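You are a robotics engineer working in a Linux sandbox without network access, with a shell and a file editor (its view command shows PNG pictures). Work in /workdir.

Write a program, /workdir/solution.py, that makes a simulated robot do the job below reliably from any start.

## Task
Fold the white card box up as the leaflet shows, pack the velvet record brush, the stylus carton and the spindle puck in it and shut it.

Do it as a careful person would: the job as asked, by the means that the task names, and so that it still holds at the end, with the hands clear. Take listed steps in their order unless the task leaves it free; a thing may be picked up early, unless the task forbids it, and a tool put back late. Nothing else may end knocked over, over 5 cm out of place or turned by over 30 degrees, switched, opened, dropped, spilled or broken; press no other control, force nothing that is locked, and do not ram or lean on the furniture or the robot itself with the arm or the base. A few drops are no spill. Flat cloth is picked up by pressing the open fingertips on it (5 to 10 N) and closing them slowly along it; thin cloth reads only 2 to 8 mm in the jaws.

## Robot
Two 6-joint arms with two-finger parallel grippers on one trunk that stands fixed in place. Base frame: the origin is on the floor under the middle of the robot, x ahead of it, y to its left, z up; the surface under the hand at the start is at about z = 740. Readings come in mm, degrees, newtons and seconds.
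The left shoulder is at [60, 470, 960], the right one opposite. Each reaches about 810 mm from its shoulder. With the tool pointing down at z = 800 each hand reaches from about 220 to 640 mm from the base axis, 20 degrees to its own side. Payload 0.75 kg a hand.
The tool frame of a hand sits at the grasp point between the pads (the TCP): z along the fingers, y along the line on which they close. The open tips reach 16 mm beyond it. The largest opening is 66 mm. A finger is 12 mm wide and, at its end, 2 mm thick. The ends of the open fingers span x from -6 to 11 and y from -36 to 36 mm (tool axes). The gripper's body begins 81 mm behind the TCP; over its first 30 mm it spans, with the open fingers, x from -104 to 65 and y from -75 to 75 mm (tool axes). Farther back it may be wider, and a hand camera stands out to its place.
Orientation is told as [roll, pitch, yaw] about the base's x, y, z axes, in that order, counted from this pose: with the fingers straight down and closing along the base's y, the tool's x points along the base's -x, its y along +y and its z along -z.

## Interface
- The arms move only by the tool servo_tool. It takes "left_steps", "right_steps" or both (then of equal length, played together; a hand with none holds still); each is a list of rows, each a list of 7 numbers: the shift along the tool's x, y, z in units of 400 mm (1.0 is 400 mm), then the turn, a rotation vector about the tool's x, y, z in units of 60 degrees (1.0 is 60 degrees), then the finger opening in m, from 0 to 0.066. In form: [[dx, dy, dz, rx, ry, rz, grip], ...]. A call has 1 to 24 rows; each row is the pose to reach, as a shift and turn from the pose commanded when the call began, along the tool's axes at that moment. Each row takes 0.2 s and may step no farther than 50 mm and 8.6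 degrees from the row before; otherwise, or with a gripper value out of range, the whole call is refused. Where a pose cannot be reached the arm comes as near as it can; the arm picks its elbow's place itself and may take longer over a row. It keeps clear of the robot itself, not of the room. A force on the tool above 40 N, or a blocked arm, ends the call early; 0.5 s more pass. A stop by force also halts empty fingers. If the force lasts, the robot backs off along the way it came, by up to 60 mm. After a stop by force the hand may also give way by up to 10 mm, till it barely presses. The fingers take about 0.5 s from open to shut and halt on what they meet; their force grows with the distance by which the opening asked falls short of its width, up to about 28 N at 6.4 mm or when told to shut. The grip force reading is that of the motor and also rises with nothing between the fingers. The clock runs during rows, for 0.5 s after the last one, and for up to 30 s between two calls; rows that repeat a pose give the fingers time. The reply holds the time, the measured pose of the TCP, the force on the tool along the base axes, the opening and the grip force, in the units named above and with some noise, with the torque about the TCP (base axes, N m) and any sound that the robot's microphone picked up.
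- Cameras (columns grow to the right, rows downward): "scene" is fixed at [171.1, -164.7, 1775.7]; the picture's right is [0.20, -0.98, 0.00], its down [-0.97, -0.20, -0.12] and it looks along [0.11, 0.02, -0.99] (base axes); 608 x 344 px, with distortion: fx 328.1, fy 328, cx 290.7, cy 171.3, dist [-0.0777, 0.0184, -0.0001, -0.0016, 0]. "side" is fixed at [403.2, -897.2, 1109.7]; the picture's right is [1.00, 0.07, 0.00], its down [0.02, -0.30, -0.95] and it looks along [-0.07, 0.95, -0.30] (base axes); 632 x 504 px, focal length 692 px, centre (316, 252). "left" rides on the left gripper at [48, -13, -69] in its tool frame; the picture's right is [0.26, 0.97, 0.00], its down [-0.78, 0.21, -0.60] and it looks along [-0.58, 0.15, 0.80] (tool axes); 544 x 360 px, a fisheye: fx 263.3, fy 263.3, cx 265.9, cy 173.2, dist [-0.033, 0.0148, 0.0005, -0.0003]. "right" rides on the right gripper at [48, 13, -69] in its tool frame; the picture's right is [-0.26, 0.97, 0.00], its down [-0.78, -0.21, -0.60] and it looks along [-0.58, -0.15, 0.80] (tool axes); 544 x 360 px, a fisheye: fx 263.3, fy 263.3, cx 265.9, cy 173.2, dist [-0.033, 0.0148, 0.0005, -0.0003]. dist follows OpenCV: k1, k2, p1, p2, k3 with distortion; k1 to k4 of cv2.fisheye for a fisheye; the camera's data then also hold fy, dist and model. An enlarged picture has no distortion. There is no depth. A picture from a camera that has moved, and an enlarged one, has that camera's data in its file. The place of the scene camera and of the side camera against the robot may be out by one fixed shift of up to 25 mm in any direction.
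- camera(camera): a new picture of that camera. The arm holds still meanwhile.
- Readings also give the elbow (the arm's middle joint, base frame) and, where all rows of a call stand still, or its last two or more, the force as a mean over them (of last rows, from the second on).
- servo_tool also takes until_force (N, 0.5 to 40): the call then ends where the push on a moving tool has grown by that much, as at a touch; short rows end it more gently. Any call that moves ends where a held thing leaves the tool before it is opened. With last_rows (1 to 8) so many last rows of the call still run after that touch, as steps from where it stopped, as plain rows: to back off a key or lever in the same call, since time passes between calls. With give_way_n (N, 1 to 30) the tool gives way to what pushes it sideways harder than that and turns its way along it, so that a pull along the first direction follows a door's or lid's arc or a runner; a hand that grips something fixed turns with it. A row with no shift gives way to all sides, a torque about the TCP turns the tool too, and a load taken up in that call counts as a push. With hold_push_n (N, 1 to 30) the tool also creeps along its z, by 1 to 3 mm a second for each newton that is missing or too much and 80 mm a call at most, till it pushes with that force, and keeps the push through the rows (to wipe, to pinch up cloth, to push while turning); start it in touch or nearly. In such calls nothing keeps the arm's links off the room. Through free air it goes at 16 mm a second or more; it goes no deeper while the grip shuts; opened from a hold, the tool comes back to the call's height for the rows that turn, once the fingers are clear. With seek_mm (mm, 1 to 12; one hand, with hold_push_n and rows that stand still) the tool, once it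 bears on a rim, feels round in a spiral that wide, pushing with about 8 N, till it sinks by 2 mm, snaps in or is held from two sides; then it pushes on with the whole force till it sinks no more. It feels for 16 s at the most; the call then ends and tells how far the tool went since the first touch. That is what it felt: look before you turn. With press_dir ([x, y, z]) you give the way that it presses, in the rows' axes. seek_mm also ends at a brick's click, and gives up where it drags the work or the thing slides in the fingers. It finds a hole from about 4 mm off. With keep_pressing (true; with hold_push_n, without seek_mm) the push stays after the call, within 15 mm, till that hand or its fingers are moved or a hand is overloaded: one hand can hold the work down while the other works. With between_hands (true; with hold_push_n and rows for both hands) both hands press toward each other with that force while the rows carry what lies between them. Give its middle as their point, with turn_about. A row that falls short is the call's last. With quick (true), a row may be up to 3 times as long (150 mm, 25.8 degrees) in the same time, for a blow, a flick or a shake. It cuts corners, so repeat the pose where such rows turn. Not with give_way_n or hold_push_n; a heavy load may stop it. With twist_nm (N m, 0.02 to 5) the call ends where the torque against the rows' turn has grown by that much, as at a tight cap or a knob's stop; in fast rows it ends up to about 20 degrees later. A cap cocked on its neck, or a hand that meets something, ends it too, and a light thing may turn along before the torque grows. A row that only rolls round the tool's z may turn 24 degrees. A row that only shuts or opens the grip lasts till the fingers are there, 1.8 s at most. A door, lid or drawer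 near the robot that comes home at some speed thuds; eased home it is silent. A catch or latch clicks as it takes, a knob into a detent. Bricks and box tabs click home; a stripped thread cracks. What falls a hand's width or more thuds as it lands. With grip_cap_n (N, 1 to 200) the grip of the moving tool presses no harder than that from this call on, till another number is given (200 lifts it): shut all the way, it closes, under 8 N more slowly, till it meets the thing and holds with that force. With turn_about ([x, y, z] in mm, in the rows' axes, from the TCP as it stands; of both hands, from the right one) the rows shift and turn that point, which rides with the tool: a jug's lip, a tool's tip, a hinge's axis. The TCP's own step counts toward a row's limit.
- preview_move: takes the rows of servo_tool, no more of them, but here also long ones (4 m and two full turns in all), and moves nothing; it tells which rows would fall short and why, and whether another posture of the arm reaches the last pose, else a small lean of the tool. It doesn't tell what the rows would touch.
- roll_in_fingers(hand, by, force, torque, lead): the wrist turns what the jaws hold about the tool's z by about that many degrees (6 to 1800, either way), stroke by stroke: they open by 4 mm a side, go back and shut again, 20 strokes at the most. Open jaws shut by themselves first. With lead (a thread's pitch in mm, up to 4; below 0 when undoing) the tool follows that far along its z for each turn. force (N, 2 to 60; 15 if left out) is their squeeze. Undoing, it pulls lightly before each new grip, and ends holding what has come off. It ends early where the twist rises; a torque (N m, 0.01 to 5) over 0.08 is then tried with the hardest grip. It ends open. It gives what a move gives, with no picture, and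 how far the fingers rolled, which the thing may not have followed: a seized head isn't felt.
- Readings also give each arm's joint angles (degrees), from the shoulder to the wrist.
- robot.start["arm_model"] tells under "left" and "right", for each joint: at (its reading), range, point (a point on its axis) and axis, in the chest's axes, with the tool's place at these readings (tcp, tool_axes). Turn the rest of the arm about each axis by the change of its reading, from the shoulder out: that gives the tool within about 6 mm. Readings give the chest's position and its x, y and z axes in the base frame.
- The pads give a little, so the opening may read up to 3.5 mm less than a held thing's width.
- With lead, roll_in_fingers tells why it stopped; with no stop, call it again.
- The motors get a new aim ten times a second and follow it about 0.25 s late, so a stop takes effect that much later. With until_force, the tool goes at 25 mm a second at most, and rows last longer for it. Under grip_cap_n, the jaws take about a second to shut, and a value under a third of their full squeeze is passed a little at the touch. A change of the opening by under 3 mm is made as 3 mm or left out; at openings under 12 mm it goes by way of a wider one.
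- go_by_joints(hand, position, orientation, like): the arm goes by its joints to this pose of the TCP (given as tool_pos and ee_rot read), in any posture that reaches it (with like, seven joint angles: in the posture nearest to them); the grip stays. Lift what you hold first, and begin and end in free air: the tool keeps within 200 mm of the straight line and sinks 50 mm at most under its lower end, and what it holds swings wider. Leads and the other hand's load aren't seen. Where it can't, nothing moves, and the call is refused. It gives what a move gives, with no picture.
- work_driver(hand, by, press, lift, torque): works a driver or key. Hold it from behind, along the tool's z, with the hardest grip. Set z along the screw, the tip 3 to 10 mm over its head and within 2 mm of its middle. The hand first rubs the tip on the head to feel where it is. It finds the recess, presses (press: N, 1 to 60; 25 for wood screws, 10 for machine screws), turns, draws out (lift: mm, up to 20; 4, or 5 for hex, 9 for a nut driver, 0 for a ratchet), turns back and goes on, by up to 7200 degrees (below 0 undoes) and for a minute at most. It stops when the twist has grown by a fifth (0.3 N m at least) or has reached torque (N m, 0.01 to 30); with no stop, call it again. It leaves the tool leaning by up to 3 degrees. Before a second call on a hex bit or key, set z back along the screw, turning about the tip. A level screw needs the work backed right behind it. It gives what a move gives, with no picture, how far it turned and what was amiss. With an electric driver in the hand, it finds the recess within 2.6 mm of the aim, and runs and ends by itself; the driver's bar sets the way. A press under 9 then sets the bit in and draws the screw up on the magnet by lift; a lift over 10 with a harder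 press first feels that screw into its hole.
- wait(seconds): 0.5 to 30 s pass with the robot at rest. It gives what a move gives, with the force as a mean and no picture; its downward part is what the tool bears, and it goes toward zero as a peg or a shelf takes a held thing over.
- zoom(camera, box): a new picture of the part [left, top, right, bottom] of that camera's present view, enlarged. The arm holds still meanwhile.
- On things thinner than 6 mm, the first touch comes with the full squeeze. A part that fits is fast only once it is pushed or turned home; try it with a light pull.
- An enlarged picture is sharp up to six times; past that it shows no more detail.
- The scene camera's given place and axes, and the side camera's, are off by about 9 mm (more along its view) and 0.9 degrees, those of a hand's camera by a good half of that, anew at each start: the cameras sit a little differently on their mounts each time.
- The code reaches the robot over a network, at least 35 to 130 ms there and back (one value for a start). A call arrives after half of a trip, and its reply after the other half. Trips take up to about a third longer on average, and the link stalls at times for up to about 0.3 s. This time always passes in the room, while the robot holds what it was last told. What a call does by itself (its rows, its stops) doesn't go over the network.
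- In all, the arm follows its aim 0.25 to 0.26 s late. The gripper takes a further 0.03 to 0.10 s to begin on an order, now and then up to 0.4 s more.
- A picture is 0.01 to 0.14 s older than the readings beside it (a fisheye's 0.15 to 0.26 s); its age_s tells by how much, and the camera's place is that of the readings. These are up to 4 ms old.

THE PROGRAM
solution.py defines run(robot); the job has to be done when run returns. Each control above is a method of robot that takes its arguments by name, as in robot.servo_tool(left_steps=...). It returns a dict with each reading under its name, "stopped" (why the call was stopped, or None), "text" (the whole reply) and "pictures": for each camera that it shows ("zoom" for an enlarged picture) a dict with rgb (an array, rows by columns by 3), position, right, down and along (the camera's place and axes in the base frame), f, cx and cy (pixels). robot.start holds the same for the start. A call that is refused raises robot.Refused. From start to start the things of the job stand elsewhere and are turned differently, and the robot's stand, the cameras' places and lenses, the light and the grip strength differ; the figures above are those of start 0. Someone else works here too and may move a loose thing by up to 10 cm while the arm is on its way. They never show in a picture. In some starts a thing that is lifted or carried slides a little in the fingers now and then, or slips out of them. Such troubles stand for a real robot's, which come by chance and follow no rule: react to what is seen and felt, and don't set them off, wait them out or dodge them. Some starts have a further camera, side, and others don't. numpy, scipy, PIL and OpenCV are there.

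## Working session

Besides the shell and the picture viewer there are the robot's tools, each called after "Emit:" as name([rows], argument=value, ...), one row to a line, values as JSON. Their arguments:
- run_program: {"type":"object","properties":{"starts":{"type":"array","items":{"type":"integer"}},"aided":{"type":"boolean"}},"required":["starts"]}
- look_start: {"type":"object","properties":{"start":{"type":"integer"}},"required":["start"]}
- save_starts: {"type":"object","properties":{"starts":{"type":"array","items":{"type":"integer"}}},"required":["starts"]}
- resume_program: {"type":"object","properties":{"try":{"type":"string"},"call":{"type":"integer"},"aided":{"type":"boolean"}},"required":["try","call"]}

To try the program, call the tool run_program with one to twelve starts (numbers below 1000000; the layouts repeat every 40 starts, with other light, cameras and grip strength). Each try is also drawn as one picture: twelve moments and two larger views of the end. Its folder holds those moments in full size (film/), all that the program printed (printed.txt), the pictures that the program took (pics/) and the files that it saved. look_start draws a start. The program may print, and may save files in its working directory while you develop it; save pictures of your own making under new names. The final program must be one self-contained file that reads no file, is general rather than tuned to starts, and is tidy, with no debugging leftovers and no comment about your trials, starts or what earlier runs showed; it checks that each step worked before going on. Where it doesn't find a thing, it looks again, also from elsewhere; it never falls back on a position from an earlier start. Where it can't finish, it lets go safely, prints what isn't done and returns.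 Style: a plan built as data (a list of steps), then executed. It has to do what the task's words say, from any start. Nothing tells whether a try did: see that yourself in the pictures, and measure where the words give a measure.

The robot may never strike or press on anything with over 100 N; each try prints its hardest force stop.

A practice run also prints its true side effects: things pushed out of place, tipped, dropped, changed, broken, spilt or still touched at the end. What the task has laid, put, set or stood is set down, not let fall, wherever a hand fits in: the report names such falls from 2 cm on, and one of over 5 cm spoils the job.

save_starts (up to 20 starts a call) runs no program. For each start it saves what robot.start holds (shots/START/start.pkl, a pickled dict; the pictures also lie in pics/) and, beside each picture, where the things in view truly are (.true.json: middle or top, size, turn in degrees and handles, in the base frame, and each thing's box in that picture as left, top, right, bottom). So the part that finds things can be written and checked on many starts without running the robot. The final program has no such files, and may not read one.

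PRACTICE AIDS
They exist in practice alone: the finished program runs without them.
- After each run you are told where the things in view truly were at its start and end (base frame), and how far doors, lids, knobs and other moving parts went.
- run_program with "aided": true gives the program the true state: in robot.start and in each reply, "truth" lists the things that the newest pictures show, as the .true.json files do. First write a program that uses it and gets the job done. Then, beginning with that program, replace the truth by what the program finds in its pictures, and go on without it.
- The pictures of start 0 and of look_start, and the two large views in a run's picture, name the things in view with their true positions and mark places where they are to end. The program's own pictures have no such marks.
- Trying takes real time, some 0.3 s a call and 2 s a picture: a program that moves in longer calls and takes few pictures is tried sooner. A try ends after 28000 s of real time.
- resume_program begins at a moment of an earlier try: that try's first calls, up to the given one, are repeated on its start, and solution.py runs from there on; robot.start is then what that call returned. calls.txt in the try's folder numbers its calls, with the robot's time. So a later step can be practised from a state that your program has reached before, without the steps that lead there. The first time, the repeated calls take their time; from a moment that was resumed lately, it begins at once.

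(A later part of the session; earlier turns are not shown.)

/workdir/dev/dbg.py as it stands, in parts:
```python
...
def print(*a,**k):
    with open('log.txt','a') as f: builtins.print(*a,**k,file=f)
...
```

Emit:
run_program(starts=[695,694,691,710,709,681,682,683,684,685,687])

```text
start 695: the program ran to its end; ended at 1793 s after 719 calls; force stops 0; side effects: none; picture: runs/123_start695/film.png
truly, at the start (base frame, mm): white card box middle [410.0, 167.0, 741.0], turned -19.0 degrees; velvet record brush middle [597.0, -169.0, 750.0], turned 117.0 degrees; white card box inside top [410.0, 168.0, 743.0], turned -19.0 degrees; stylus carton middle [402.0, -95.0, 749.0], turned -61.0 degrees; spindle puck middle [516.0, -56.0, 748.0], turned 7.0 degrees; white card box inner wall middle [356.0, 8.0, 741.0], turned to -0.0 degrees (shut 90.0, open 0.0); white card box left side middle [303.0, 203.0, 741.0], turned to -0.0 degrees (shut 90.0, open 0.0); white card box left front ear middle [268.0, 101.0, 741.0], turned to -0.0 degrees (shut 90.0, open 0.0); white card box wall top middle [366.0, 36.0, 741.0], turned to -0.0 degrees (shut 90.0, open 0.0); white card box front wall middle [375.0, 64.0, 741.0], turned to -0.0 degrees (shut 90.0, open 0.0); white card box left back ear middle [337.0, 305.0, 741.0], turned to 0.0 degrees (shut 90.0, open 0.0); white card box back wall middle [445.0, 269.0, 741.0], turned to -0.0 degrees (shut 90.0, open 0.0); white card box right front ear middle [483.0, 29.0, 741.0], turned to -0.0 degrees (shut 90.0, open 0.0); white card box right side middle [517.0, 131.0, 741.0], turned to -0.0 degrees (shut 90.0, open 0.0); white card box right back ear middle [551.0, 232.0, 741.0], turned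 to 0.0 degrees (shut 90.0, open 0.0); white card box left lid wing middle [381.0, 403.0, 741.0], turned to 0.0 degrees (shut 90.0, open 0.0)
truly, at the end (base frame, mm): white card box middle [384.0, -5.0, 741.0], turned 5.0 degrees; velvet record brush middle [376.0, 10.0, 753.0], turned 5.0 degrees; white card box inside top [384.0, -3.0, 743.0], turned 5.0 degrees; stylus carton middle [358.0, -44.0, 752.0], turned -86.0 degrees; spindle puck middle [418.0, -41.0, 751.0], turned -76.0 degrees; patching spool middle [446.0, -740.0, 767.0], turned -90.0 degrees; white card box wall top middle [391.0, -83.0, 795.0], turned to 89.4 degrees (shut 90.0, open 0.0); white card box left front ear middle [334.0, -88.0, 768.0], turned to 89.6 degrees (shut 90.0, open 0.0); white card box back wall middle [378.0, 77.0, 768.0], turned to 87.6 degrees (shut 90.0, open 0.0); white card box left back ear middle [321.0, 68.0, 768.0], turned to 89.5 degrees (shut 90.0, open 0.0); white card box front wall middle [391.0, -87.0, 768.0], turned to 89.5 degrees (shut 90.0, open 0.0); white card box right back ear middle [435.0, 78.0, 768.0], turned to 89.5 degrees (shut 90.0, open 0.0); white card box inner wall middle [390.0, -80.0, 768.0], turned to 89.8 degrees (shut 90.0, open 0.0); white card box lid flap middle [390.0, -75.0, 772.0], turned to 87.2 degrees (shut 90.0, open 0.0); white card box right front ear middle [448.0, -79.0, 768.0], turned to 89.6 degrees (shut 90.0, open 0.0)
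truly, parts that move: white card box inner wall turns from 90 (shut) to 0 (open) degrees: -0 at the start, -0 to 110.1 on the way, 89.8 at the end; white card box left side turns from 90 (shut) to 0 (open) degrees: -0 at the start, -0 to 153.1 on the way, 90 at the end; white card box left front ear turns from 90 (shut) to 0 (open) degrees: -0 at the start, -52.9 to 156.1 on the way, 89.6 at the end; white card box wall top turns from 90 (shut) to 0 (open) degrees: -0 at the start, -0.1 to 97.4 on the way, 89.4 at the end; white card box front wall turns from 90 (shut) to 0 (open) degrees: -0 at the start, -0.1 to 90.5 on the way, 89.5 at the end; white card box left back ear turns from 90 (shut) to 0 (open) degrees: 0 at the start, -52.8 to 168 on the way, 89.5 at the end; white card box back wall turns from 90 (shut) to 0 (open) degrees: -0 at the start, -0.1 to 90.6 on the way, 87.6 at the end; white card box right front ear turns from 90 (shut) to 0 (open) degrees: -0 at the start, -66.9 to 160.7 on the way, 89.6 at the end
The box is folded, packed and shut.

start 694: the program ran to its end; ended at 1712 s after 695 calls; force stops 0; side effects: none; picture: runs/123_start694/film.png
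truly, at the start (base frame, mm): white card box middle [478.0, 121.0, 741.0], turned -16.0 degrees; velvet record brush middle [591.0, -186.0, 750.0], turned -13.0 degrees; white card box inside top [479.0, 122.0, 743.0], turned -16.0 degrees; stylus carton middle [346.0, -117.0, 749.0], turned 26.0 degrees; spindle puck middle [391.0, -295.0, 748.0], turned -156.0 degrees; white card box left front ear middle [340.0, 49.0, 741.0], turned to -0.0 degrees (shut 90.0, open 0.0); white card box left side middle [370.0, 153.0, 741.0], turned to -0.0 degrees (shut 90.0, open 0.0); white card box front wall middle [448.0, 17.0, 741.0], turned to -0.0 degrees (shut 90.0, open 0.0); white card box wall top middle [439.0, -12.0, 741.0], turned to -0.0 degrees (shut 90.0, open 0.0); white card box inner wall middle [431.0, -40.0, 741.0], turned to -0.0 degrees (shut 90.0, open 0.0); white card box left back ear middle [400.0, 256.0, 741.0], turned to 0.0 degrees (shut 90.0, open 0.0); white card box back wall middle [509.0, 225.0, 741.0], turned to -0.0 degrees (shut 90.0, open 0.0); white card box right front ear middle [556.0, -14.0, 741.0], turned to -0.0 degrees (shut 90.0, open 0.0); white card box right side middle [587.0, 89.0, 741.0], turned to -0.0 degrees (shut 90.0, open 0.0); white card box left lid wing middle [440.0, 356.0, 741.0], turned to 0.0 degrees (shut 90.0, open 0.0); white card box right back ear middle [617.0, 192.0, 741.0], turned to 0.0 degrees (shut 90.0, open 0.0)
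truly, at the end (base frame, mm): white card box middle [394.0, -5.0, 741.0], turned 8.0 degrees; velvet record brush middle [389.0, 15.0, 753.0], turned 7.0 degrees; white card box inside top [394.0, -4.0, 743.0], turned 8.0 degrees; stylus carton middle [367.0, -48.0, 752.0], turned 98.0 degrees; spindle puck middle [427.0, -36.0, 751.0], turned 121.0 degrees; white card box wall top middle [405.0, -83.0, 795.0], turned to 90.1 degrees (shut 90.0, open 0.0); white card box left front ear middle [348.0, -91.0, 768.0], turned to 89.6 degrees (shut 90.0, open 0.0); white card box front wall middle [405.0, -87.0, 768.0], turned to 89.5 degrees (shut 90.0, open 0.0); white card box inner wall middle [404.0, -79.0, 768.0], turned to 89.2 degrees (shut 90.0, open 0.0); white card box lid flap middle [404.0, -75.0, 772.0], turned to 87.3 degrees (shut 90.0, open 0.0); white card box back wall middle [382.0, 76.0, 768.0], turned to 87.6 degrees (shut 90.0, open 0.0); white card box left back ear middle [327.0, 64.0, 768.0], turned to 89.5 degrees (shut 90.0, open 0.0); white card box right back ear middle [439.0, 80.0, 768.0], turned to 89.5 degrees (shut 90.0, open 0.0); white card box right front ear middle [461.0, -75.0, 768.0], turned to 89.6 degrees (shut 90.0, open 0.0); patching spool middle [446.0, -790.0, 767.0], turned -90.0 degrees
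truly, parts that move: white card box left front ear turns from 90 (shut) to 0 (open) degrees: -0 at the start, -50.9 to 158.3 on the way, 89.6 at the end; white card box left side turns from 90 (shut) to 0 (open) degrees: -0 at the start, -0 to 152.5 on the way, 90.3 at the end; white card box front wall turns from 90 (shut) to 0 (open) degrees: -0 at the start, -0.1 to 90.5 on the way, 89.5 at the end; white card box wall top turns from 90 (shut) to 0 (open) degrees: -0 at the start, -0.1 to 97.8 on the way, 90.1 at the end; white card box inner wall turns from 90 (shut) to 0 (open) degrees: -0 at the start, -0 to 109.7 on the way, 89.2 at the end; white card box left back ear turns from 90 (shut) to 0 (open) degrees: 0 at the start, -50.8 to 167.6 on the way, 89.5 at the end; white card box back wall turns from 90 (shut) to 0 (open) degrees: -0 at the start, -0.1 to 90.6 on the way, 87.6 at the end; white card box right front ear turns from 90 (shut) to 0 (open) degrees: -0 at the start, -48.2 to 160.6 on the way, 89.6 at the end
The box is folded, packed and shut.

start 691: the program ran to its end; ended at 1785 s after 707 calls; force stops 0; side effects: none; picture: runs/123_start691/film.png
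truly, at the start (base frame, mm): white card box middle [419.0, 193.0, 741.0], turned 18.0 degrees; velvet record brush middle [451.0, -108.0, 750.0], turned -24.0 degrees; white card box inside top [419.0, 195.0, 743.0], turned 18.0 degrees; stylus carton middle [443.0, -251.0, 749.0], turned -100.0 degrees; spindle puck middle [328.0, -74.0, 748.0], turned -29.0 degrees; white card box right back ear middle [494.0, 330.0, 741.0], turned to 0.0 degrees (shut 90.0, open 0.0); white card box back wall middle [386.0, 296.0, 741.0], turned to -0.0 degrees (shut 90.0, open 0.0); white card box right side middle [527.0, 227.0, 741.0], turned to -0.0 degrees (shut 90.0, open 0.0); white card box right lid wing middle [452.0, 428.0, 741.0], turned to 0.0 degrees (shut 90.0, open 0.0); white card box lid middle [355.0, 394.0, 741.0], turned to -0.0 degrees (shut 90.0, open 0.0); white card box right front ear middle [559.0, 125.0, 741.0], turned to -0.0 degrees (shut 90.0, open 0.0); white card box left back ear middle [279.0, 261.0, 741.0], turned to 0.0 degrees (shut 90.0, open 0.0); white card box front wall middle [452.0, 90.0, 741.0], turned to -0.0 degrees (shut 90.0, open 0.0); white card box left side middle [311.0, 159.0, 741.0], turned to 0.0 degrees (shut 90.0, open 0.0); white card box left lid wing middle [256.0, 366.0, 741.0], turned to 0.0 degrees (shut 90.0, open 0.0); white card box wall top middle [461.0, 61.0, 741.0], turned to -0.0 degrees (shut 90.0, open 0.0)
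truly, at the end (base frame, mm): white card box middle [390.0, -7.0, 741.0], turned 4.0 degrees; velvet record brush middle [376.0, 12.0, 753.0], turned 3.0 degrees; white card box inside top [390.0, -5.0, 743.0], turned 4.0 degrees; stylus carton middle [361.0, -48.0, 752.0], turned -87.0 degrees; spindle puck middle [419.0, -44.0, 751.0], turned -114.0 degrees; patching spool middle [446.0, -740.0, 767.0], turned -90.0 degrees; white card box wall top middle [395.0, -85.0, 795.0], turned to 89.4 degrees (shut 90.0, open 0.0); white card box left front ear middle [338.0, -89.0, 768.0], turned to 89.6 degrees (shut 90.0, open 0.0); white card box back wall middle [384.0, 75.0, 768.0], turned to 87.6 degrees (shut 90.0, open 0.0); white card box front wall middle [395.0, -89.0, 768.0], turned to 89.5 degrees (shut 90.0, open 0.0); white card box left back ear middle [328.0, 68.0, 768.0], turned to 89.5 degrees (shut 90.0, open 0.0); white card box inner wall middle [394.0, -82.0, 768.0], turned to 89.9 degrees (shut 90.0, open 0.0); white card box right back ear middle [442.0, 75.0, 768.0], turned to 89.5 degrees (shut 90.0, open 0.0); white card box lid flap middle [394.0, -77.0, 773.0], turned to 87.5 degrees (shut 90.0, open 0.0); white card box right front ear middle [452.0, -82.0, 768.0], turned to 89.6 degrees (shut 90.0, open 0.0)
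truly, parts that move: white card box right back ear turns from 90 (shut) to 0 (open) degrees: 0 at the start, -60.1 to 167.9 on the way, 89.5 at the end; white card box back wall turns from 90 (shut) to 0 (open) degrees: -0 at the start, -0.1 to 90.5 on the way, 87.6 at the end; white card box right side turns from 90 (shut) to 0 (open) degrees: -0 at the start, -0 to 155.2 on the way, 89.9 at the end; white card box right lid wing turns from 90 (shut) to 0 (open) degrees: 0 at the start, 0 to 158.1 on the way, 92 at the end; white card box lid turns from 90 (shut) to 0 (open) degrees: -0 at the start, -0.3 to 92.2 on the way, 92.2 at the end; white card box right front ear turns from 90 (shut) to 0 (open) degrees: -0 at the start, -60.2 to 158.5 on the way, 89.6 at the end; white card box left back ear turns from 90 (shut) to 0 (open) degrees: 0 at the start, -70.8 to 167.3 on the way, 89.5 at the end; white card box front wall turns from 90 (shut) to 0 (open) degrees: -0 at the start, -0.1 to 90.5 on the way, 89.5 at the end
The box is folded, packed and shut.

start 710: the program ran to its end; ended at 2138 s after 903 calls; force stops 0; side effects: none; picture: runs/123_start710/film.png
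truly, at the start (base frame, mm): white card box middle [272.0, 195.0, 741.0], turned 27.0 degrees; velvet record brush middle [351.0, -126.0, 750.0], turned -92.0 degrees; white card box inside top [271.0, 196.0, 743.0], turned 27.0 degrees; stylus carton middle [261.0, -62.0, 749.0], turned 174.0 degrees; spindle puck middle [356.0, -41.0, 748.0], turned 85.0 degrees; white card box right side middle [372.0, 247.0, 741.0], turned to -0.0 degrees (shut 90.0, open 0.0); white card box inner wall middle [349.0, 46.0, 741.0], turned to -0.0 degrees (shut 90.0, open 0.0); white card box right front ear middle [421.0, 151.0, 741.0], turned to -0.0 degrees (shut 90.0, open 0.0); white card box wall top middle [335.0, 72.0, 741.0], turned to -0.0 degrees (shut 90.0, open 0.0); white card box left front ear middle [221.0, 47.0, 741.0], turned to -0.0 degrees (shut 90.0, open 0.0); white card box right back ear middle [322.0, 342.0, 741.0], turned to 0.0 degrees (shut 90.0, open 0.0); white card box front wall middle [321.0, 99.0, 741.0], turned to -0.0 degrees (shut 90.0, open 0.0); white card box back wall middle [222.0, 291.0, 741.0], turned to -0.0 degrees (shut 90.0, open 0.0); box leaflet middle [624.0, 148.0, 873.0], turned -99.0 degrees; white card box left side middle [171.0, 143.0, 741.0], turned to 0.0 degrees (shut 90.0, open 0.0); white card box right lid wing middle [264.0, 432.0, 741.0], turned to 0.0 degrees (shut 90.0, open 0.0)
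truly, at the end (base frame, mm): white card box middle [370.0, 7.0, 741.0], turned 5.0 degrees; velvet record brush middle [348.0, 23.0, 753.0], turned -175.0 degrees; white card box inside top [369.0, 8.0, 743.0], turned 5.0 degrees; stylus carton middle [340.0, -30.0, 752.0], turned 95.0 degrees; spindle puck middle [399.0, -28.0, 751.0], turned -4.0 degrees; patching spool middle [296.0, -690.0, 767.0], turned -90.0 degrees; notions tin middle [426.0, -670.0, 757.0], turned -90.0 degrees; white card box wall top middle [376.0, -72.0, 795.0], turned to 89.9 degrees (shut 90.0, open 0.0); white card box back wall middle [363.0, 89.0, 768.0], turned to 87.6 degrees (shut 90.0, open 0.0); white card box right back ear middle [420.0, 90.0, 768.0], turned to 89.5 degrees (shut 90.0, open 0.0); white card box left back ear middle [307.0, 80.0, 767.0], turned to 89.5 degrees (shut 90.0, open 0.0); white card box left front ear middle [320.0, -76.0, 767.0], turned to 89.6 degrees (shut 90.0, open 0.0); white card box front wall middle [376.0, -75.0, 768.0], turned to 89.5 degrees (shut 90.0, open 0.0); white card box inner wall middle [376.0, -68.0, 768.0], turned to 89.3 degrees (shut 90.0, open 0.0); white card box lid flap middle [375.0, -63.0, 775.0], turned to 88.1 degrees (shut 90.0, open 0.0); box leaflet middle [624.0, 148.0, 873.0], turned -99.0 degrees
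truly, parts that move: white card box right side turns from 90 (shut) to 0 (open) degrees: -0 at the start, -0 to 157.3 on the way, 90.1 at the end; white card box inner wall turns from 90 (shut) to 0 (open) degrees: -0 at the start, -0 to 110.5 on the way, 89.3 at the end; white card box right front ear turns from 90 (shut) to 0 (open) degrees: -0 at the start, -68.3 to 160.6 on the way, 89.6 at the end; white card box wall top turns from 90 (shut) to 0 (open) degrees: -0 at the start, -0.1 to 98 on the way, 89.9 at the end; white card box left front ear turns from 90 (shut) to 0 (open) degrees: -0 at the start, -78.9 to 162 on the way, 89.6 at the end; white card box right back ear turns from 90 (shut) to 0 (open) degrees: 0 at the start, -68.2 to 168 on the way, 89.5 at the end; white card box front wall turns from 90 (shut) to 0 (open) degrees: -0 at the start, -0.1 to 90.5 on the way, 89.5 at the end; white card box back wall turns from 90 (shut) to 0 (open) degrees: -0 at the start, -0.3 to 90.5 on the way, 87.6 at the end
While trying to fold the flap in: the box is not seen where it should be
While trying to pack the spindle puck: the fingers have missed the spindle puck
The box is folded, packed and shut.

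start 709: the program ran to its end; ended at 1811 s after 737 calls; force stops 0; side effects: none; picture: runs/123_start709/film.png
truly, at the start (base frame, mm): white card box middle [283.0, 121.0, 741.0], turned 31.0 degrees; velvet record brush middle [570.0, -174.0, 750.0], turned 24.0 degrees; white card box inside top [283.0, 122.0, 743.0], turned 31.0 degrees; stylus carton middle [525.0, 2.0, 749.0], turned -111.0 degrees; spindle puck middle [261.0, -122.0, 748.0], turned -180.0 degrees; white card box inner wall middle [370.0, -23.0, 741.0], turned to -0.0 degrees (shut 90.0, open 0.0); white card box wall top middle [355.0, 2.0, 741.0], turned to -0.0 degrees (shut 90.0, open 0.0); white card box left front ear middle [242.0, -30.0, 741.0], turned to -0.0 degrees (shut 90.0, open 0.0); white card box front wall middle [339.0, 28.0, 741.0], turned to -0.0 degrees (shut 90.0, open 0.0); white card box right side middle [380.0, 179.0, 741.0], turned to -0.0 degrees (shut 90.0, open 0.0); white card box right back ear middle [325.0, 271.0, 741.0], turned to 0.0 degrees (shut 90.0, open 0.0); white card box right front ear middle [436.0, 87.0, 741.0], turned to -0.0 degrees (shut 90.0, open 0.0); white card box back wall middle [228.0, 213.0, 741.0], turned to -0.0 degrees (shut 90.0, open 0.0); box leaflet middle [631.0, 271.0, 873.0], turned -93.0 degrees; white card box left side middle [186.0, 62.0, 741.0], turned to 0.0 degrees (shut 90.0, open 0.0); white card box right lid wing middle [261.0, 357.0, 741.0], turned to 0.0 degrees (shut 90.0, open 0.0)
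truly, at the end (base frame, mm): white card box middle [379.0, 14.0, 741.0], turned 8.0 degrees; velvet record brush middle [357.0, 32.0, 753.0], turned 8.0 degrees; white card box inside top [379.0, 16.0, 743.0], turned 8.0 degrees; stylus carton middle [352.0, -23.0, 752.0], turned -82.0 degrees; spindle puck middle [413.0, -19.0, 751.0], turned 96.0 degrees; box leaflet middle [631.0, 271.0, 873.0], turned -93.0 degrees; patching spool middle [296.0, -740.0, 767.0], turned -90.0 degrees; notions tin middle [426.0, -720.0, 757.0], turned -90.0 degrees; white card box back wall middle [367.0, 96.0, 768.0], turned to 87.6 degrees (shut 90.0, open 0.0); white card box right back ear middle [424.0, 100.0, 768.0], turned to 89.6 degrees (shut 90.0, open 0.0); white card box left back ear middle [311.0, 84.0, 768.0], turned to 89.5 degrees (shut 90.0, open 0.0); white card box wall top middle [390.0, -63.0, 795.0], turned to 83.1 degrees (shut 90.0, open 0.0); white card box left front ear middle [334.0, -72.0, 768.0], turned to 89.6 degrees (shut 90.0, open 0.0); white card box front wall middle [391.0, -66.0, 768.0], turned to 89.5 degrees (shut 90.0, open 0.0); white card box inner wall middle [390.0, -59.0, 769.0], turned to 96.1 degrees (shut 90.0, open 0.0); white card box lid flap middle [389.0, -55.0, 773.0], turned to 87.4 degrees (shut 90.0, open 0.0)
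truly, parts that move: white card box inner wall turns from 90 (shut) to 0 (open) degrees: -0 at the start, -0 to 114.5 on the way, 96.1 at the end; white card box wall top turns from 90 (shut) to 0 (open) degrees: -0 at the start, -0.2 to 89.1 on the way, 83.1 at the end; white card box left front ear turns from 90 (shut) to 0 (open) degrees: -0 at the start, -68 to 157.5 on the way, 89.6 at the end; white card box front wall turns from 90 (shut) to 0 (open) degrees: -0 at the start, -0.1 to 90.5 on the way, 89.5 at the end; white card box right side turns from 90 (shut) to 0 (open) degrees: -0 at the start, -0 to 155.9 on the way, 89.3 at the end; white card box right back ear turns from 90 (shut) to 0 (open) degrees: 0 at the start, -64.6 to 167.7 on the way, 89.6 at the end; white card box right front ear turns from 90 (shut) to 0 (open) degrees: -0 at the start, -64.6 to 158.2 on the way, 89.6 at the end; white card box back wall turns from 90 (shut) to 0 (open) degrees: -0 at the start, -0.1 to 90.5 on the way, 87.6 at the end
The box is folded, packed and shut.

start 681: the program ran to its end; ended at 1729 s after 712 calls; force stops 0; side effects: none; picture: runs/123_start681/film.png
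truly, at the start (base frame, mm): white card box middle [450.0, 249.0, 741.0], turned 34.0 degrees; velvet record brush middle [427.0, -64.0, 750.0], turned -132.0 degrees; white card box inside top [449.0, 251.0, 743.0], turned 34.0 degrees; stylus carton middle [568.0, -51.0, 749.0], turned -41.0 degrees; spindle puck middle [405.0, -223.0, 748.0], turned -91.0 degrees; white card box back wall middle [390.0, 339.0, 741.0], turned to -0.0 degrees (shut 90.0, open 0.0); white card box right back ear middle [485.0, 401.0, 741.0], turned to 0.0 degrees (shut 90.0, open 0.0); white card box right side middle [545.0, 312.0, 741.0], turned to -0.0 degrees (shut 90.0, open 0.0); white card box lid middle [333.0, 425.0, 741.0], turned to 0.0 degrees (shut 90.0, open 0.0); white card box right lid wing middle [417.0, 485.0, 741.0], turned to 0.0 degrees (shut 90.0, open 0.0); white card box left back ear middle [297.0, 276.0, 741.0], turned to 0.0 degrees (shut 90.0, open 0.0); white card box left side middle [356.0, 187.0, 741.0], turned to -0.0 degrees (shut 90.0, open 0.0); white card box front wall middle [510.0, 159.0, 741.0], turned to -0.0 degrees (shut 90.0, open 0.0); white card box right front ear middle [604.0, 222.0, 741.0], turned to -0.0 degrees (shut 90.0, open 0.0); white card box left lid wing middle [246.0, 371.0, 741.0], turned to 0.0 degrees (shut 90.0, open 0.0); white card box wall top middle [527.0, 134.0, 741.0], turned to -0.0 degrees (shut 90.0, open 0.0)
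truly, at the end (base frame, mm): white card box middle [367.0, 10.0, 741.0], turned 3.0 degrees; velvet record brush middle [367.0, 28.0, 753.0], turned 3.0 degrees; white card box inside top [367.0, 12.0, 743.0], turned 3.0 degrees; stylus carton middle [338.0, -25.0, 752.0], turned -87.0 degrees; spindle puck middle [399.0, -22.0, 751.0], turned 180.0 degrees; patching spool middle [396.0, -690.0, 767.0], turned -90.0 degrees; notions tin middle [526.0, -670.0, 757.0], turned -90.0 degrees; white card box back wall middle [362.0, 93.0, 768.0], turned to 87.5 degrees (shut 90.0, open 0.0); white card box left back ear middle [305.0, 85.0, 768.0], turned to 89.5 degrees (shut 90.0, open 0.0); white card box right back ear middle [419.0, 92.0, 768.0], turned to 89.5 degrees (shut 90.0, open 0.0); white card box wall top middle [371.0, -68.0, 794.0], turned to 90.6 degrees (shut 90.0, open 0.0); white card box left front ear middle [314.0, -71.0, 768.0], turned to 89.6 degrees (shut 90.0, open 0.0); white card box front wall middle [372.0, -71.0, 768.0], turned to 89.5 degrees (shut 90.0, open 0.0); white card box lid flap middle [371.0, -60.0, 777.0], turned to 88.6 degrees (shut 90.0, open 0.0); white card box inner wall middle [371.0, -64.0, 768.0], turned to 88.6 degrees (shut 90.0, open 0.0); white card box right front ear middle [428.0, -64.0, 768.0], turned to 89.6 degrees (shut 90.0, open 0.0)
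truly, parts that move: white card box back wall turns from 90 (shut) to 0 (open) degrees: -0 at the start, -1.3 to 90.5 on the way, 87.5 at the end; white card box right back ear turns from 90 (shut) to 0 (open) degrees: 0 at the start, -48.6 to 167.7 on the way, 89.5 at the end; white card box right side turns from 90 (shut) to 0 (open) degrees: -0 at the start, -0 to 151.8 on the way, 90 at the end; white card box lid turns from 90 (shut) to 0 (open) degrees: 0 at the start, -0.7 to 90.9 on the way, 90.9 at the end; white card box right lid wing turns from 90 (shut) to 0 (open) degrees: 0 at the start, 0 to 158.8 on the way, 92.6 at the end; white card box left back ear turns from 90 (shut) to 0 (open) degrees: 0 at the start, -68.8 to 167.6 on the way, 89.5 at the end; white card box left side turns from 90 (shut) to 0 (open) degrees: -0 at the start, -0 to 157.4 on the way, 90.1 at the end; white card box front wall turns from 90 (shut) to 0 (open) degrees: -0 at the start, -0.1 to 90.6 on the way, 89.5 at the end
The box is folded, packed and shut.

start 682: the program ran to its end; ended at 1941 s after 719 calls; force stops 0; side effects: none; picture: runs/123_start682/film.png
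truly, at the start (base frame, mm): white card box middle [474.0, 157.0, 741.0], turned -9.0 degrees; velvet record brush middle [285.0, -23.0, 750.0], turned -102.0 degrees; white card box inside top [475.0, 159.0, 743.0], turned -9.0 degrees; stylus carton middle [426.0, -140.0, 749.0], turned 38.0 degrees; spindle puck middle [349.0, -321.0, 748.0], turned -148.0 degrees; white card box left side middle [363.0, 176.0, 741.0], turned to -0.0 degrees (shut 90.0, open 0.0); white card box left front ear middle [345.0, 70.0, 741.0], turned to -0.0 degrees (shut 90.0, open 0.0); white card box left back ear middle [381.0, 282.0, 741.0], turned to 0.0 degrees (shut 90.0, open 0.0); white card box inner wall middle [447.0, -8.0, 741.0], turned to -0.0 degrees (shut 90.0, open 0.0); white card box front wall middle [456.0, 50.0, 741.0], turned to -0.0 degrees (shut 90.0, open 0.0); white card box wall top middle [452.0, 21.0, 741.0], turned to -0.0 degrees (shut 90.0, open 0.0); white card box back wall middle [492.0, 264.0, 741.0], turned to -0.0 degrees (shut 90.0, open 0.0); white card box left lid wing middle [409.0, 386.0, 741.0], turned to 0.0 degrees (shut 90.0, open 0.0); white card box right side middle [586.0, 138.0, 741.0], turned to -0.0 degrees (shut 90.0, open 0.0); white card box right front ear middle [568.0, 32.0, 741.0], turned to -0.0 degrees (shut 90.0, open 0.0); white card box lid middle [509.0, 366.0, 741.0], turned to 0.0 degrees (shut 90.0, open 0.0)
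truly, at the end (base frame, mm): white card box middle [360.0, 8.0, 741.0], turned 2.0 degrees; velvet record brush middle [358.0, 24.0, 753.0], turned 3.0 degrees; white card box inside top [360.0, 10.0, 743.0], turned 2.0 degrees; stylus carton middle [329.0, -31.0, 752.0], turned 93.0 degrees; spindle puck middle [388.0, -29.0, 751.0], turned 125.0 degrees; white card box back wall middle [357.0, 91.0, 768.0], turned to 87.6 degrees (shut 90.0, open 0.0); white card box left back ear middle [300.0, 84.0, 768.0], turned to 89.5 degrees (shut 90.0, open 0.0); white card box right back ear middle [415.0, 89.0, 768.0], turned to 89.5 degrees (shut 90.0, open 0.0); white card box wall top middle [363.0, -70.0, 795.0], turned to 90.0 degrees (shut 90.0, open 0.0); patching spool middle [346.0, -790.0, 767.0], turned -90.0 degrees; white card box front wall middle [364.0, -74.0, 768.0], turned to 89.5 degrees (shut 90.0, open 0.0); white card box left front ear middle [306.0, -72.0, 768.0], turned to 89.6 degrees (shut 90.0, open 0.0); white card box inner wall middle [363.0, -67.0, 768.0], turned to 89.3 degrees (shut 90.0, open 0.0); white card box lid flap middle [363.0, -62.0, 772.0], turned to 87.3 degrees (shut 90.0, open 0.0); white card box right front ear middle [420.0, -68.0, 768.0], turned to 89.6 degrees (shut 90.0, open 0.0); notions tin middle [476.0, -770.0, 757.0], turned -90.0 degrees
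truly, parts that move: white card box left side turns from 90 (shut) to 0 (open) degrees: -0 at the start, -0 to 151.5 on the way, 90 at the end; white card box left front ear turns from 90 (shut) to 0 (open) degrees: -0 at the start, -47.3 to 160.2 on the way, 89.6 at the end; white card box left back ear turns from 90 (shut) to 0 (open) degrees: 0 at the start, -47.2 to 168.5 on the way, 89.5 at the end; white card box inner wall turns from 90 (shut) to 0 (open) degrees: -0 at the start, -0 to 109.9 on the way, 89.3 at the end; white card box front wall turns from 90 (shut) to 0 (open) degrees: -0 at the start, -0.1 to 90.5 on the way, 89.5 at the end; white card box wall top turns from 90 (shut) to 0 (open) degrees: -0 at the start, -0.1 to 98 on the way, 90 at the end; white card box back wall turns from 90 (shut) to 0 (open) degrees: -0 at the start, -0.2 to 90.5 on the way, 87.6 at the end; white card box left lid wing turns from 90 (shut) to 0 (open) degrees: 0 at the start, 0 to 165 on the way, 96.1 at the end
While trying to fold the back wall and the lid up: the box is not seen where it should be
While trying to fold the back wall and the lid up: the box is not seen where it should be
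The box is folded, packed and shut.

start 683: the program ran to its end; ended at 1964 s after 755 calls; force stops 0; side effects: none; picture: runs/123_start683/film.png
truly, at the start (base frame, mm): white card box middle [373.0, 128.0, 741.0], turned -5.0 degrees; velvet record brush middle [611.0, -111.0, 750.0], turned 70.0 degrees; white card box inside top [373.0, 130.0, 743.0], turned -5.0 degrees; stylus carton middle [514.0, -223.0, 749.0], turned 130.0 degrees; spindle puck middle [343.0, -191.0, 748.0], turned -122.0 degrees; white card box left side middle [260.0, 138.0, 741.0], turned to -0.0 degrees (shut 90.0, open 0.0); white card box front wall middle [363.0, 20.0, 741.0], turned to -0.0 degrees (shut 90.0, open 0.0); white card box back wall middle [382.0, 236.0, 741.0], turned to -0.0 degrees (shut 90.0, open 0.0); white card box left front ear middle [251.0, 31.0, 741.0], turned to -0.0 degrees (shut 90.0, open 0.0); white card box left back ear middle [269.0, 245.0, 741.0], turned to 0.0 degrees (shut 90.0, open 0.0); white card box wall top middle [361.0, -9.0, 741.0], turned to -0.0 degrees (shut 90.0, open 0.0); white card box right side middle [486.0, 118.0, 741.0], turned to -0.0 degrees (shut 90.0, open 0.0); white card box inner wall middle [358.0, -39.0, 741.0], turned to -0.0 degrees (shut 90.0, open 0.0); white card box right front ear middle [476.0, 11.0, 741.0], turned to -0.0 degrees (shut 90.0, open 0.0); white card box right back ear middle [495.0, 226.0, 741.0], turned to 0.0 degrees (shut 90.0, open 0.0); white card box lid middle [391.0, 339.0, 741.0], turned to 0.0 degrees (shut 90.0, open 0.0)
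truly, at the end (base frame, mm): white card box middle [367.0, 23.0, 741.0], turned 4.0 degrees; velvet record brush middle [361.0, 37.0, 753.0], turned -176.0 degrees; white card box inside top [367.0, 24.0, 743.0], turned 4.0 degrees; stylus carton middle [339.0, -13.0, 752.0], turned 94.0 degrees; spindle puck middle [399.0, -13.0, 751.0], turned 151.0 degrees; white card box back wall middle [362.0, 105.0, 768.0], turned to 87.6 degrees (shut 90.0, open 0.0); white card box left back ear middle [305.0, 97.0, 768.0], turned to 89.5 degrees (shut 90.0, open 0.0); white card box right back ear middle [419.0, 105.0, 768.0], turned to 89.5 degrees (shut 90.0, open 0.0); white card box wall top middle [372.0, -56.0, 795.0], turned to 90.1 degrees (shut 90.0, open 0.0); patching spool middle [396.0, -790.0, 767.0], turned -90.0 degrees; white card box left front ear middle [315.0, -59.0, 768.0], turned to 89.6 degrees (shut 90.0, open 0.0); white card box front wall middle [372.0, -59.0, 768.0], turned to 89.5 degrees (shut 90.0, open 0.0); white card box inner wall middle [372.0, -52.0, 768.0], turned to 89.2 degrees (shut 90.0, open 0.0); white card box lid flap middle [371.0, -48.0, 772.0], turned to 87.2 degrees (shut 90.0, open 0.0)
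truly, parts that move: white card box left side turns from 90 (shut) to 0 (open) degrees: -0 at the start, -0 to 151.4 on the way, 90.4 at the end; white card box front wall turns from 90 (shut) to 0 (open) degrees: -0 at the start, -0.1 to 90.6 on the way, 89.5 at the end; white card box back wall turns from 90 (shut) to 0 (open) degrees: -0 at the start, -0.1 to 90.6 on the way, 87.6 at the end; white card box left front ear turns from 90 (shut) to 0 (open) degrees: -0 at the start, -46.9 to 158.5 on the way, 89.6 at the end; white card box left back ear turns from 90 (shut) to 0 (open) degrees: 0 at the start, -46.8 to 166.9 on the way, 89.5 at the end; white card box wall top turns from 90 (shut) to 0 (open) degrees: -0 at the start, -0.1 to 97.9 on the way, 90.1 at the end; white card box right side turns from 90 (shut) to 0 (open) degrees: -0 at the start, -0 to 151.3 on the way, 90.3 at the end; white card box inner wall turns from 90 (shut) to 0 (open) degrees: -0 at the start, -0 to 110.7 on the way, 89.2 at the end
While trying to make room for folding: the fingers have missed the velvet record brush
While trying to fold the back wall and the lid up: the box is not seen where it should be
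The box is folded, packed and shut.

start 684: the program ran to its end; ended at 1696 s after 671 calls; force stops 0; side effects: none; picture: runs/123_start684/film.png
truly, at the start (base frame, mm): white card box middle [373.0, 34.0, 741.0], turned -31.0 degrees; velvet record brush middle [300.0, -325.0, 750.0], turned -33.0 degrees; white card box inside top [373.0, 36.0, 743.0], turned -31.0 degrees; stylus carton middle [567.0, -198.0, 749.0], turned -81.0 degrees; spindle puck middle [348.0, -243.0, 748.0], turned -25.0 degrees; white card box left side middle [275.0, 93.0, 741.0], turned to -0.0 degrees (shut 90.0, open 0.0); white card box front wall middle [317.0, -58.0, 741.0], turned to -0.0 degrees (shut 90.0, open 0.0); white card box back wall middle [428.0, 127.0, 741.0], turned to -0.0 degrees (shut 90.0, open 0.0); white card box right side middle [470.0, -24.0, 741.0], turned to -0.0 degrees (shut 90.0, open 0.0); white card box wall top middle [302.0, -84.0, 741.0], turned to -0.0 degrees (shut 90.0, open 0.0); white card box left front ear middle [220.0, 0.0, 741.0], turned to -0.0 degrees (shut 90.0, open 0.0); white card box left back ear middle [331.0, 185.0, 741.0], turned to 0.0 degrees (shut 90.0, open 0.0); white card box inner wall middle [287.0, -109.0, 741.0], turned to -0.0 degrees (shut 90.0, open 0.0); white card box right front ear middle [414.0, -116.0, 741.0], turned to -0.0 degrees (shut 90.0, open 0.0); white card box right back ear middle [525.0, 69.0, 741.0], turned to 0.0 degrees (shut 90.0, open 0.0); white card box lid middle [481.0, 216.0, 741.0], turned to 0.0 degrees (shut 90.0, open 0.0)
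truly, at the end (base frame, mm): white card box middle [365.0, 17.0, 741.0], turned 3.0 degrees; velvet record brush middle [357.0, 31.0, 753.0], turned 3.0 degrees; white card box inside top [365.0, 19.0, 743.0], turned 3.0 degrees; stylus carton middle [336.0, -15.0, 752.0], turned -88.0 degrees; spindle puck middle [396.0, -20.0, 751.0], turned -113.0 degrees; white card box back wall middle [361.0, 100.0, 768.0], turned to 87.6 degrees (shut 90.0, open 0.0); white card box left back ear middle [304.0, 93.0, 768.0], turned to 89.5 degrees (shut 90.0, open 0.0); white card box right back ear middle [418.0, 99.0, 768.0], turned to 89.5 degrees (shut 90.0, open 0.0); white card box wall top middle [370.0, -61.0, 795.0], turned to 90.2 degrees (shut 90.0, open 0.0); white card box left front ear middle [312.0, -64.0, 768.0], turned to 89.6 degrees (shut 90.0, open 0.0); white card box front wall middle [370.0, -64.0, 768.0], turned to 89.5 degrees (shut 90.0, open 0.0); white card box inner wall middle [369.0, -57.0, 768.0], turned to 89.0 degrees (shut 90.0, open 0.0); white card box lid flap middle [369.0, -53.0, 772.0], turned to 87.2 degrees (shut 90.0, open 0.0); white card box right front ear middle [427.0, -58.0, 768.0], turned to 89.6 degrees (shut 90.0, open 0.0)
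truly, parts that move: white card box left side turns from 90 (shut) to 0 (open) degrees: -0 at the start, -0 to 154.4 on the way, 90 at the end; white card box front wall turns from 90 (shut) to 0 (open) degrees: -0 at the start, -0.1 to 90.5 on the way, 89.5 at the end; white card box back wall turns from 90 (shut) to 0 (open) degrees: -0 at the start, -0.5 to 90.5 on the way, 87.6 at the end; white card box right side turns from 90 (shut) to 0 (open) degrees: -0 at the start, -0 to 158.8 on the way, 90 at the end; white card box wall top turns from 90 (shut) to 0 (open) degrees: -0 at the start, -0.3 to 97.2 on the way, 90.2 at the end; white card box left front ear turns from 90 (shut) to 0 (open) degrees: -0 at the start, -57.5 to 159.3 on the way, 89.6 at the end; white card box left back ear turns from 90 (shut) to 0 (open) degrees: 0 at the start, -57.5 to 167.8 on the way, 89.5 at the end; white card box inner wall turns from 90 (shut) to 0 (open) degrees: -0 at the start, -0 to 112.2 on the way, 89 at the end
The box is folded, packed and shut.

start 685: the program ran to its end; ended at 2305 s after 855 calls; force stops 0; side effects: none; picture: runs/123_start685/film.png
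truly, at the start (base frame, mm): white card box middle [405.0, 69.0, 741.0], turned -21.0 degrees; velvet record brush middle [603.0, -36.0, 750.0], turned 124.0 degrees; white card box inside top [405.0, 70.0, 743.0], turned -21.0 degrees; stylus carton middle [493.0, -256.0, 749.0], turned -10.0 degrees; spindle puck middle [437.0, -193.0, 748.0], turned -76.0 degrees; white card box left front ear middle [260.0, 10.0, 741.0], turned to -0.0 degrees (shut 90.0, open 0.0); white card box left side middle [299.0, 110.0, 741.0], turned to -0.0 degrees (shut 90.0, open 0.0); white card box front wall middle [365.0, -32.0, 741.0], turned to -0.0 degrees (shut 90.0, open 0.0); white card box wall top middle [354.0, -60.0, 741.0], turned to -0.0 degrees (shut 90.0, open 0.0); white card box inner wall middle [343.0, -87.0, 741.0], turned to -0.0 degrees (shut 90.0, open 0.0); white card box right front ear middle [470.0, -73.0, 741.0], turned to -0.0 degrees (shut 90.0, open 0.0); white card box left back ear middle [339.0, 210.0, 741.0], turned to 0.0 degrees (shut 90.0, open 0.0); white card box back wall middle [444.0, 169.0, 741.0], turned to -0.0 degrees (shut 90.0, open 0.0); white card box right side middle [510.0, 27.0, 741.0], turned to -0.0 degrees (shut 90.0, open 0.0); white card box right back ear middle [549.0, 127.0, 741.0], turned to 0.0 degrees (shut 90.0, open 0.0); white card box left lid wing middle [388.0, 306.0, 741.0], turned to 0.0 degrees (shut 90.0, open 0.0)
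truly, at the end (base frame, mm): white card box middle [366.0, -9.0, 741.0], turned 2.0 degrees; velvet record brush middle [359.0, 5.0, 753.0], turned -178.0 degrees; white card box inside top [366.0, -7.0, 743.0], turned 2.0 degrees; stylus carton middle [336.0, -46.0, 752.0], turned -88.0 degrees; spindle puck middle [397.0, -44.0, 751.0], turned -164.0 degrees; white card box wall top middle [369.0, -88.0, 795.0], turned to 88.9 degrees (shut 90.0, open 0.0); white card box front wall middle [369.0, -91.0, 768.0], turned to 89.5 degrees (shut 90.0, open 0.0); white card box left front ear middle [311.0, -89.0, 768.0], turned to 89.6 degrees (shut 90.0, open 0.0); white card box inner wall middle [368.0, -84.0, 768.0], turned to 90.3 degrees (shut 90.0, open 0.0); white card box lid flap middle [368.0, -79.0, 772.0], turned to 87.3 degrees (shut 90.0, open 0.0); white card box back wall middle [364.0, 73.0, 768.0], turned to 87.7 degrees (shut 90.0, open 0.0); white card box right front ear middle [426.0, -86.0, 768.0], turned to 89.6 degrees (shut 90.0, open 0.0); patching spool middle [396.0, -790.0, 767.0], turned -90.0 degrees; white card box left back ear middle [307.0, 68.0, 768.0], turned to 89.5 degrees (shut 90.0, open 0.0); white card box right back ear middle [421.0, 71.0, 768.0], turned to 89.5 degrees (shut 90.0, open 0.0)
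truly, parts that move: white card box left front ear turns from 90 (shut) to 0 (open) degrees: -0 at the start, -47.1 to 156.5 on the way, 89.6 at the end; white card box left side turns from 90 (shut) to 0 (open) degrees: -0 at the start, -0 to 151.5 on the way, 89.9 at the end; white card box front wall turns from 90 (shut) to 0 (open) degrees: -0 at the start, -0.1 to 90.9 on the way, 89.5 at the end; white card box wall top turns from 90 (shut) to 0 (open) degrees: -0 at the start, -0.1 to 96.9 on the way, 88.9 at the end; white card box inner wall turns from 90 (shut) to 0 (open) degrees: -0 at the start, -0 to 110.8 on the way, 90.3 at the end; white card box right front ear turns from 90 (shut) to 0 (open) degrees: -0 at the start, -54.4 to 159.7 on the way, 89.6 at the end; white card box left back ear turns from 90 (shut) to 0 (open) degrees: 0 at the start, -47.1 to 168.9 on the way, 89.5 at the end; white card box back wall turns from 90 (shut) to 0 (open) degrees: -0 at the start, -0.2 to 90.6 on the way, 87.7 at the end
While trying to fold the back wall and the lid up: the box is not seen where it should be
While trying to fold the back wall and the lid up: the box is not seen where it should be
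While trying to fold the back wall and the lid up: the box is not seen where it should be
While trying to shut the lid: the box is not seen where it should be
While trying to shut the lid: the box is not seen where it should be
The box is folded, packed and shut.

start 687: the program ran to its end; ended at 1628 s after 673 calls; force stops 0; side effects: none; picture: runs/123_start687/film.png
truly, at the start (base frame, mm): white card box middle [316.0, 110.0, 741.0], turned 12.0 degrees; velvet record brush middle [561.0, -133.0, 750.0], turned -33.0 degrees; white card box inside top [315.0, 112.0, 743.0], turned 12.0 degrees; stylus carton middle [337.0, -185.0, 749.0], turned -73.0 degrees; spindle puck middle [408.0, -345.0, 748.0], turned -13.0 degrees; white card box right side middle [427.0, 133.0, 741.0], turned to -0.0 degrees (shut 90.0, open 0.0); white card box right back ear middle [405.0, 238.0, 741.0], turned to 0.0 degrees (shut 90.0, open 0.0); white card box back wall middle [294.0, 216.0, 741.0], turned to -0.0 degrees (shut 90.0, open 0.0); white card box right front ear middle [448.0, 28.0, 741.0], turned to -0.0 degrees (shut 90.0, open 0.0); white card box front wall middle [338.0, 4.0, 741.0], turned to -0.0 degrees (shut 90.0, open 0.0); white card box wall top middle [344.0, -25.0, 741.0], turned to -0.0 degrees (shut 90.0, open 0.0); white card box left side middle [205.0, 87.0, 741.0], turned to 0.0 degrees (shut 90.0, open 0.0); white card box inner wall middle [350.0, -54.0, 741.0], turned to -0.0 degrees (shut 90.0, open 0.0); white card box right lid wing middle [373.0, 341.0, 741.0], turned to 0.0 degrees (shut 90.0, open 0.0); white card box left back ear middle [183.0, 193.0, 741.0], turned to 0.0 degrees (shut 90.0,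 open 0.0); white card box lid middle [273.0, 317.0, 741.0], turned to 0.0 degrees (shut 90.0, open 0.0)
truly, at the end (base frame, mm): white card box middle [360.0, 16.0, 741.0], turned 4.0 degrees; velvet record brush middle [350.0, 32.0, 753.0], turned 5.0 degrees; white card box inside top [359.0, 18.0, 743.0], turned 4.0 degrees; stylus carton middle [332.0, -20.0, 752.0], turned -86.0 degrees; spindle puck middle [392.0, -18.0, 751.0], turned -99.0 degrees; white card box back wall middle [354.0, 99.0, 768.0], turned to 87.6 degrees (shut 90.0, open 0.0); white card box left back ear middle [297.0, 91.0, 768.0], turned to 89.5 degrees (shut 90.0, open 0.0); white card box right back ear middle [411.0, 99.0, 768.0], turned to 89.5 degrees (shut 90.0, open 0.0); white card box wall top middle [365.0, -62.0, 795.0], turned to 89.8 degrees (shut 90.0, open 0.0); patching spool middle [346.0, -790.0, 767.0], turned -90.0 degrees; white card box left front ear middle [308.0, -66.0, 768.0], turned to 89.6 degrees (shut 90.0, open 0.0); white card box front wall middle [365.0, -65.0, 768.0], turned to 89.5 degrees (shut 90.0, open 0.0); white card box inner wall middle [365.0, -58.0, 768.0], turned to 89.4 degrees (shut 90.0, open 0.0); white card box lid flap middle [365.0, -54.0, 772.0], turned to 87.3 degrees (shut 90.0, open 0.0); white card box right front ear middle [422.0, -58.0, 768.0], turned to 89.6 degrees (shut 90.0, open 0.0)
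truly, parts that move: white card box right side turns from 90 (shut) to 0 (open) degrees: -0 at the start, -0 to 158.4 on the way, 90.1 at the end; white card box right back ear turns from 90 (shut) to 0 (open) degrees: 0 at the start, -71.5 to 168.1 on the way, 89.5 at the end; white card box back wall turns from 90 (shut) to 0 (open) degrees: -0 at the start, -0.1 to 90.5 on the way, 87.6 at the end; white card box right front ear turns from 90 (shut) to 0 (open) degrees: -0 at the start, -71.6 to 158.9 on the way, 89.6 at the end; white card box front wall turns from 90 (shut) to 0 (open) degrees: -0 at the start, -0.1 to 90.5 on the way, 89.5 at the end; white card box wall top turns from 90 (shut) to 0 (open) degrees: -0 at the start, -0.2 to 97.3 on the way, 89.8 at the end; white card box left side turns from 90 (shut) to 0 (open) degrees: 0 at the start, 0 to 156.2 on the way, 90.1 at the end; white card box inner wall turns from 90 (shut) to 0 (open) degrees: -0 at the start, -0 to 109.9 on the way, 89.4 at the end
The box is folded, packed and shut.
```

```bash
cd /workdir && ls runs/123_start681/film | tail -4 && python3 - <<'E'
from PIL import Image
import glob
ims=[]
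for s in (681,709,685,710,695,682):
    im=Image.open(f'runs/123_start{s}/film.png'); print(im.size)
    ims.append(im)
W,H=ims[0].size
E
for s in 681 709 685 710 695 682 683 694 691 684 687; do echo $s $(grep -o "click" runs/123_start$s/calls.txt | wc -l) $(grep -c "thud" runs/123_start$s/calls.txt); done; tail -3 runs/123_start681/calls.txt | cut -c1-200
```

```text
08_953s.png
09_1183s.png
10_1470s.png
11_1729s.png
(1280, 1000)
(1280, 1000)
(1280, 1000)
(1280, 1000)
(1280, 1000)
(1280, 1000)
681 0 0
709 0 0
685 0 0
710 0 0
695 0 0
682 0 0
683 0 0
694 0 0
691 0 0
684 0 0
687 0 0
710 1715.8 s camera
711 1723.7 s servo_tool
712 1728.7 s servo_tool
```

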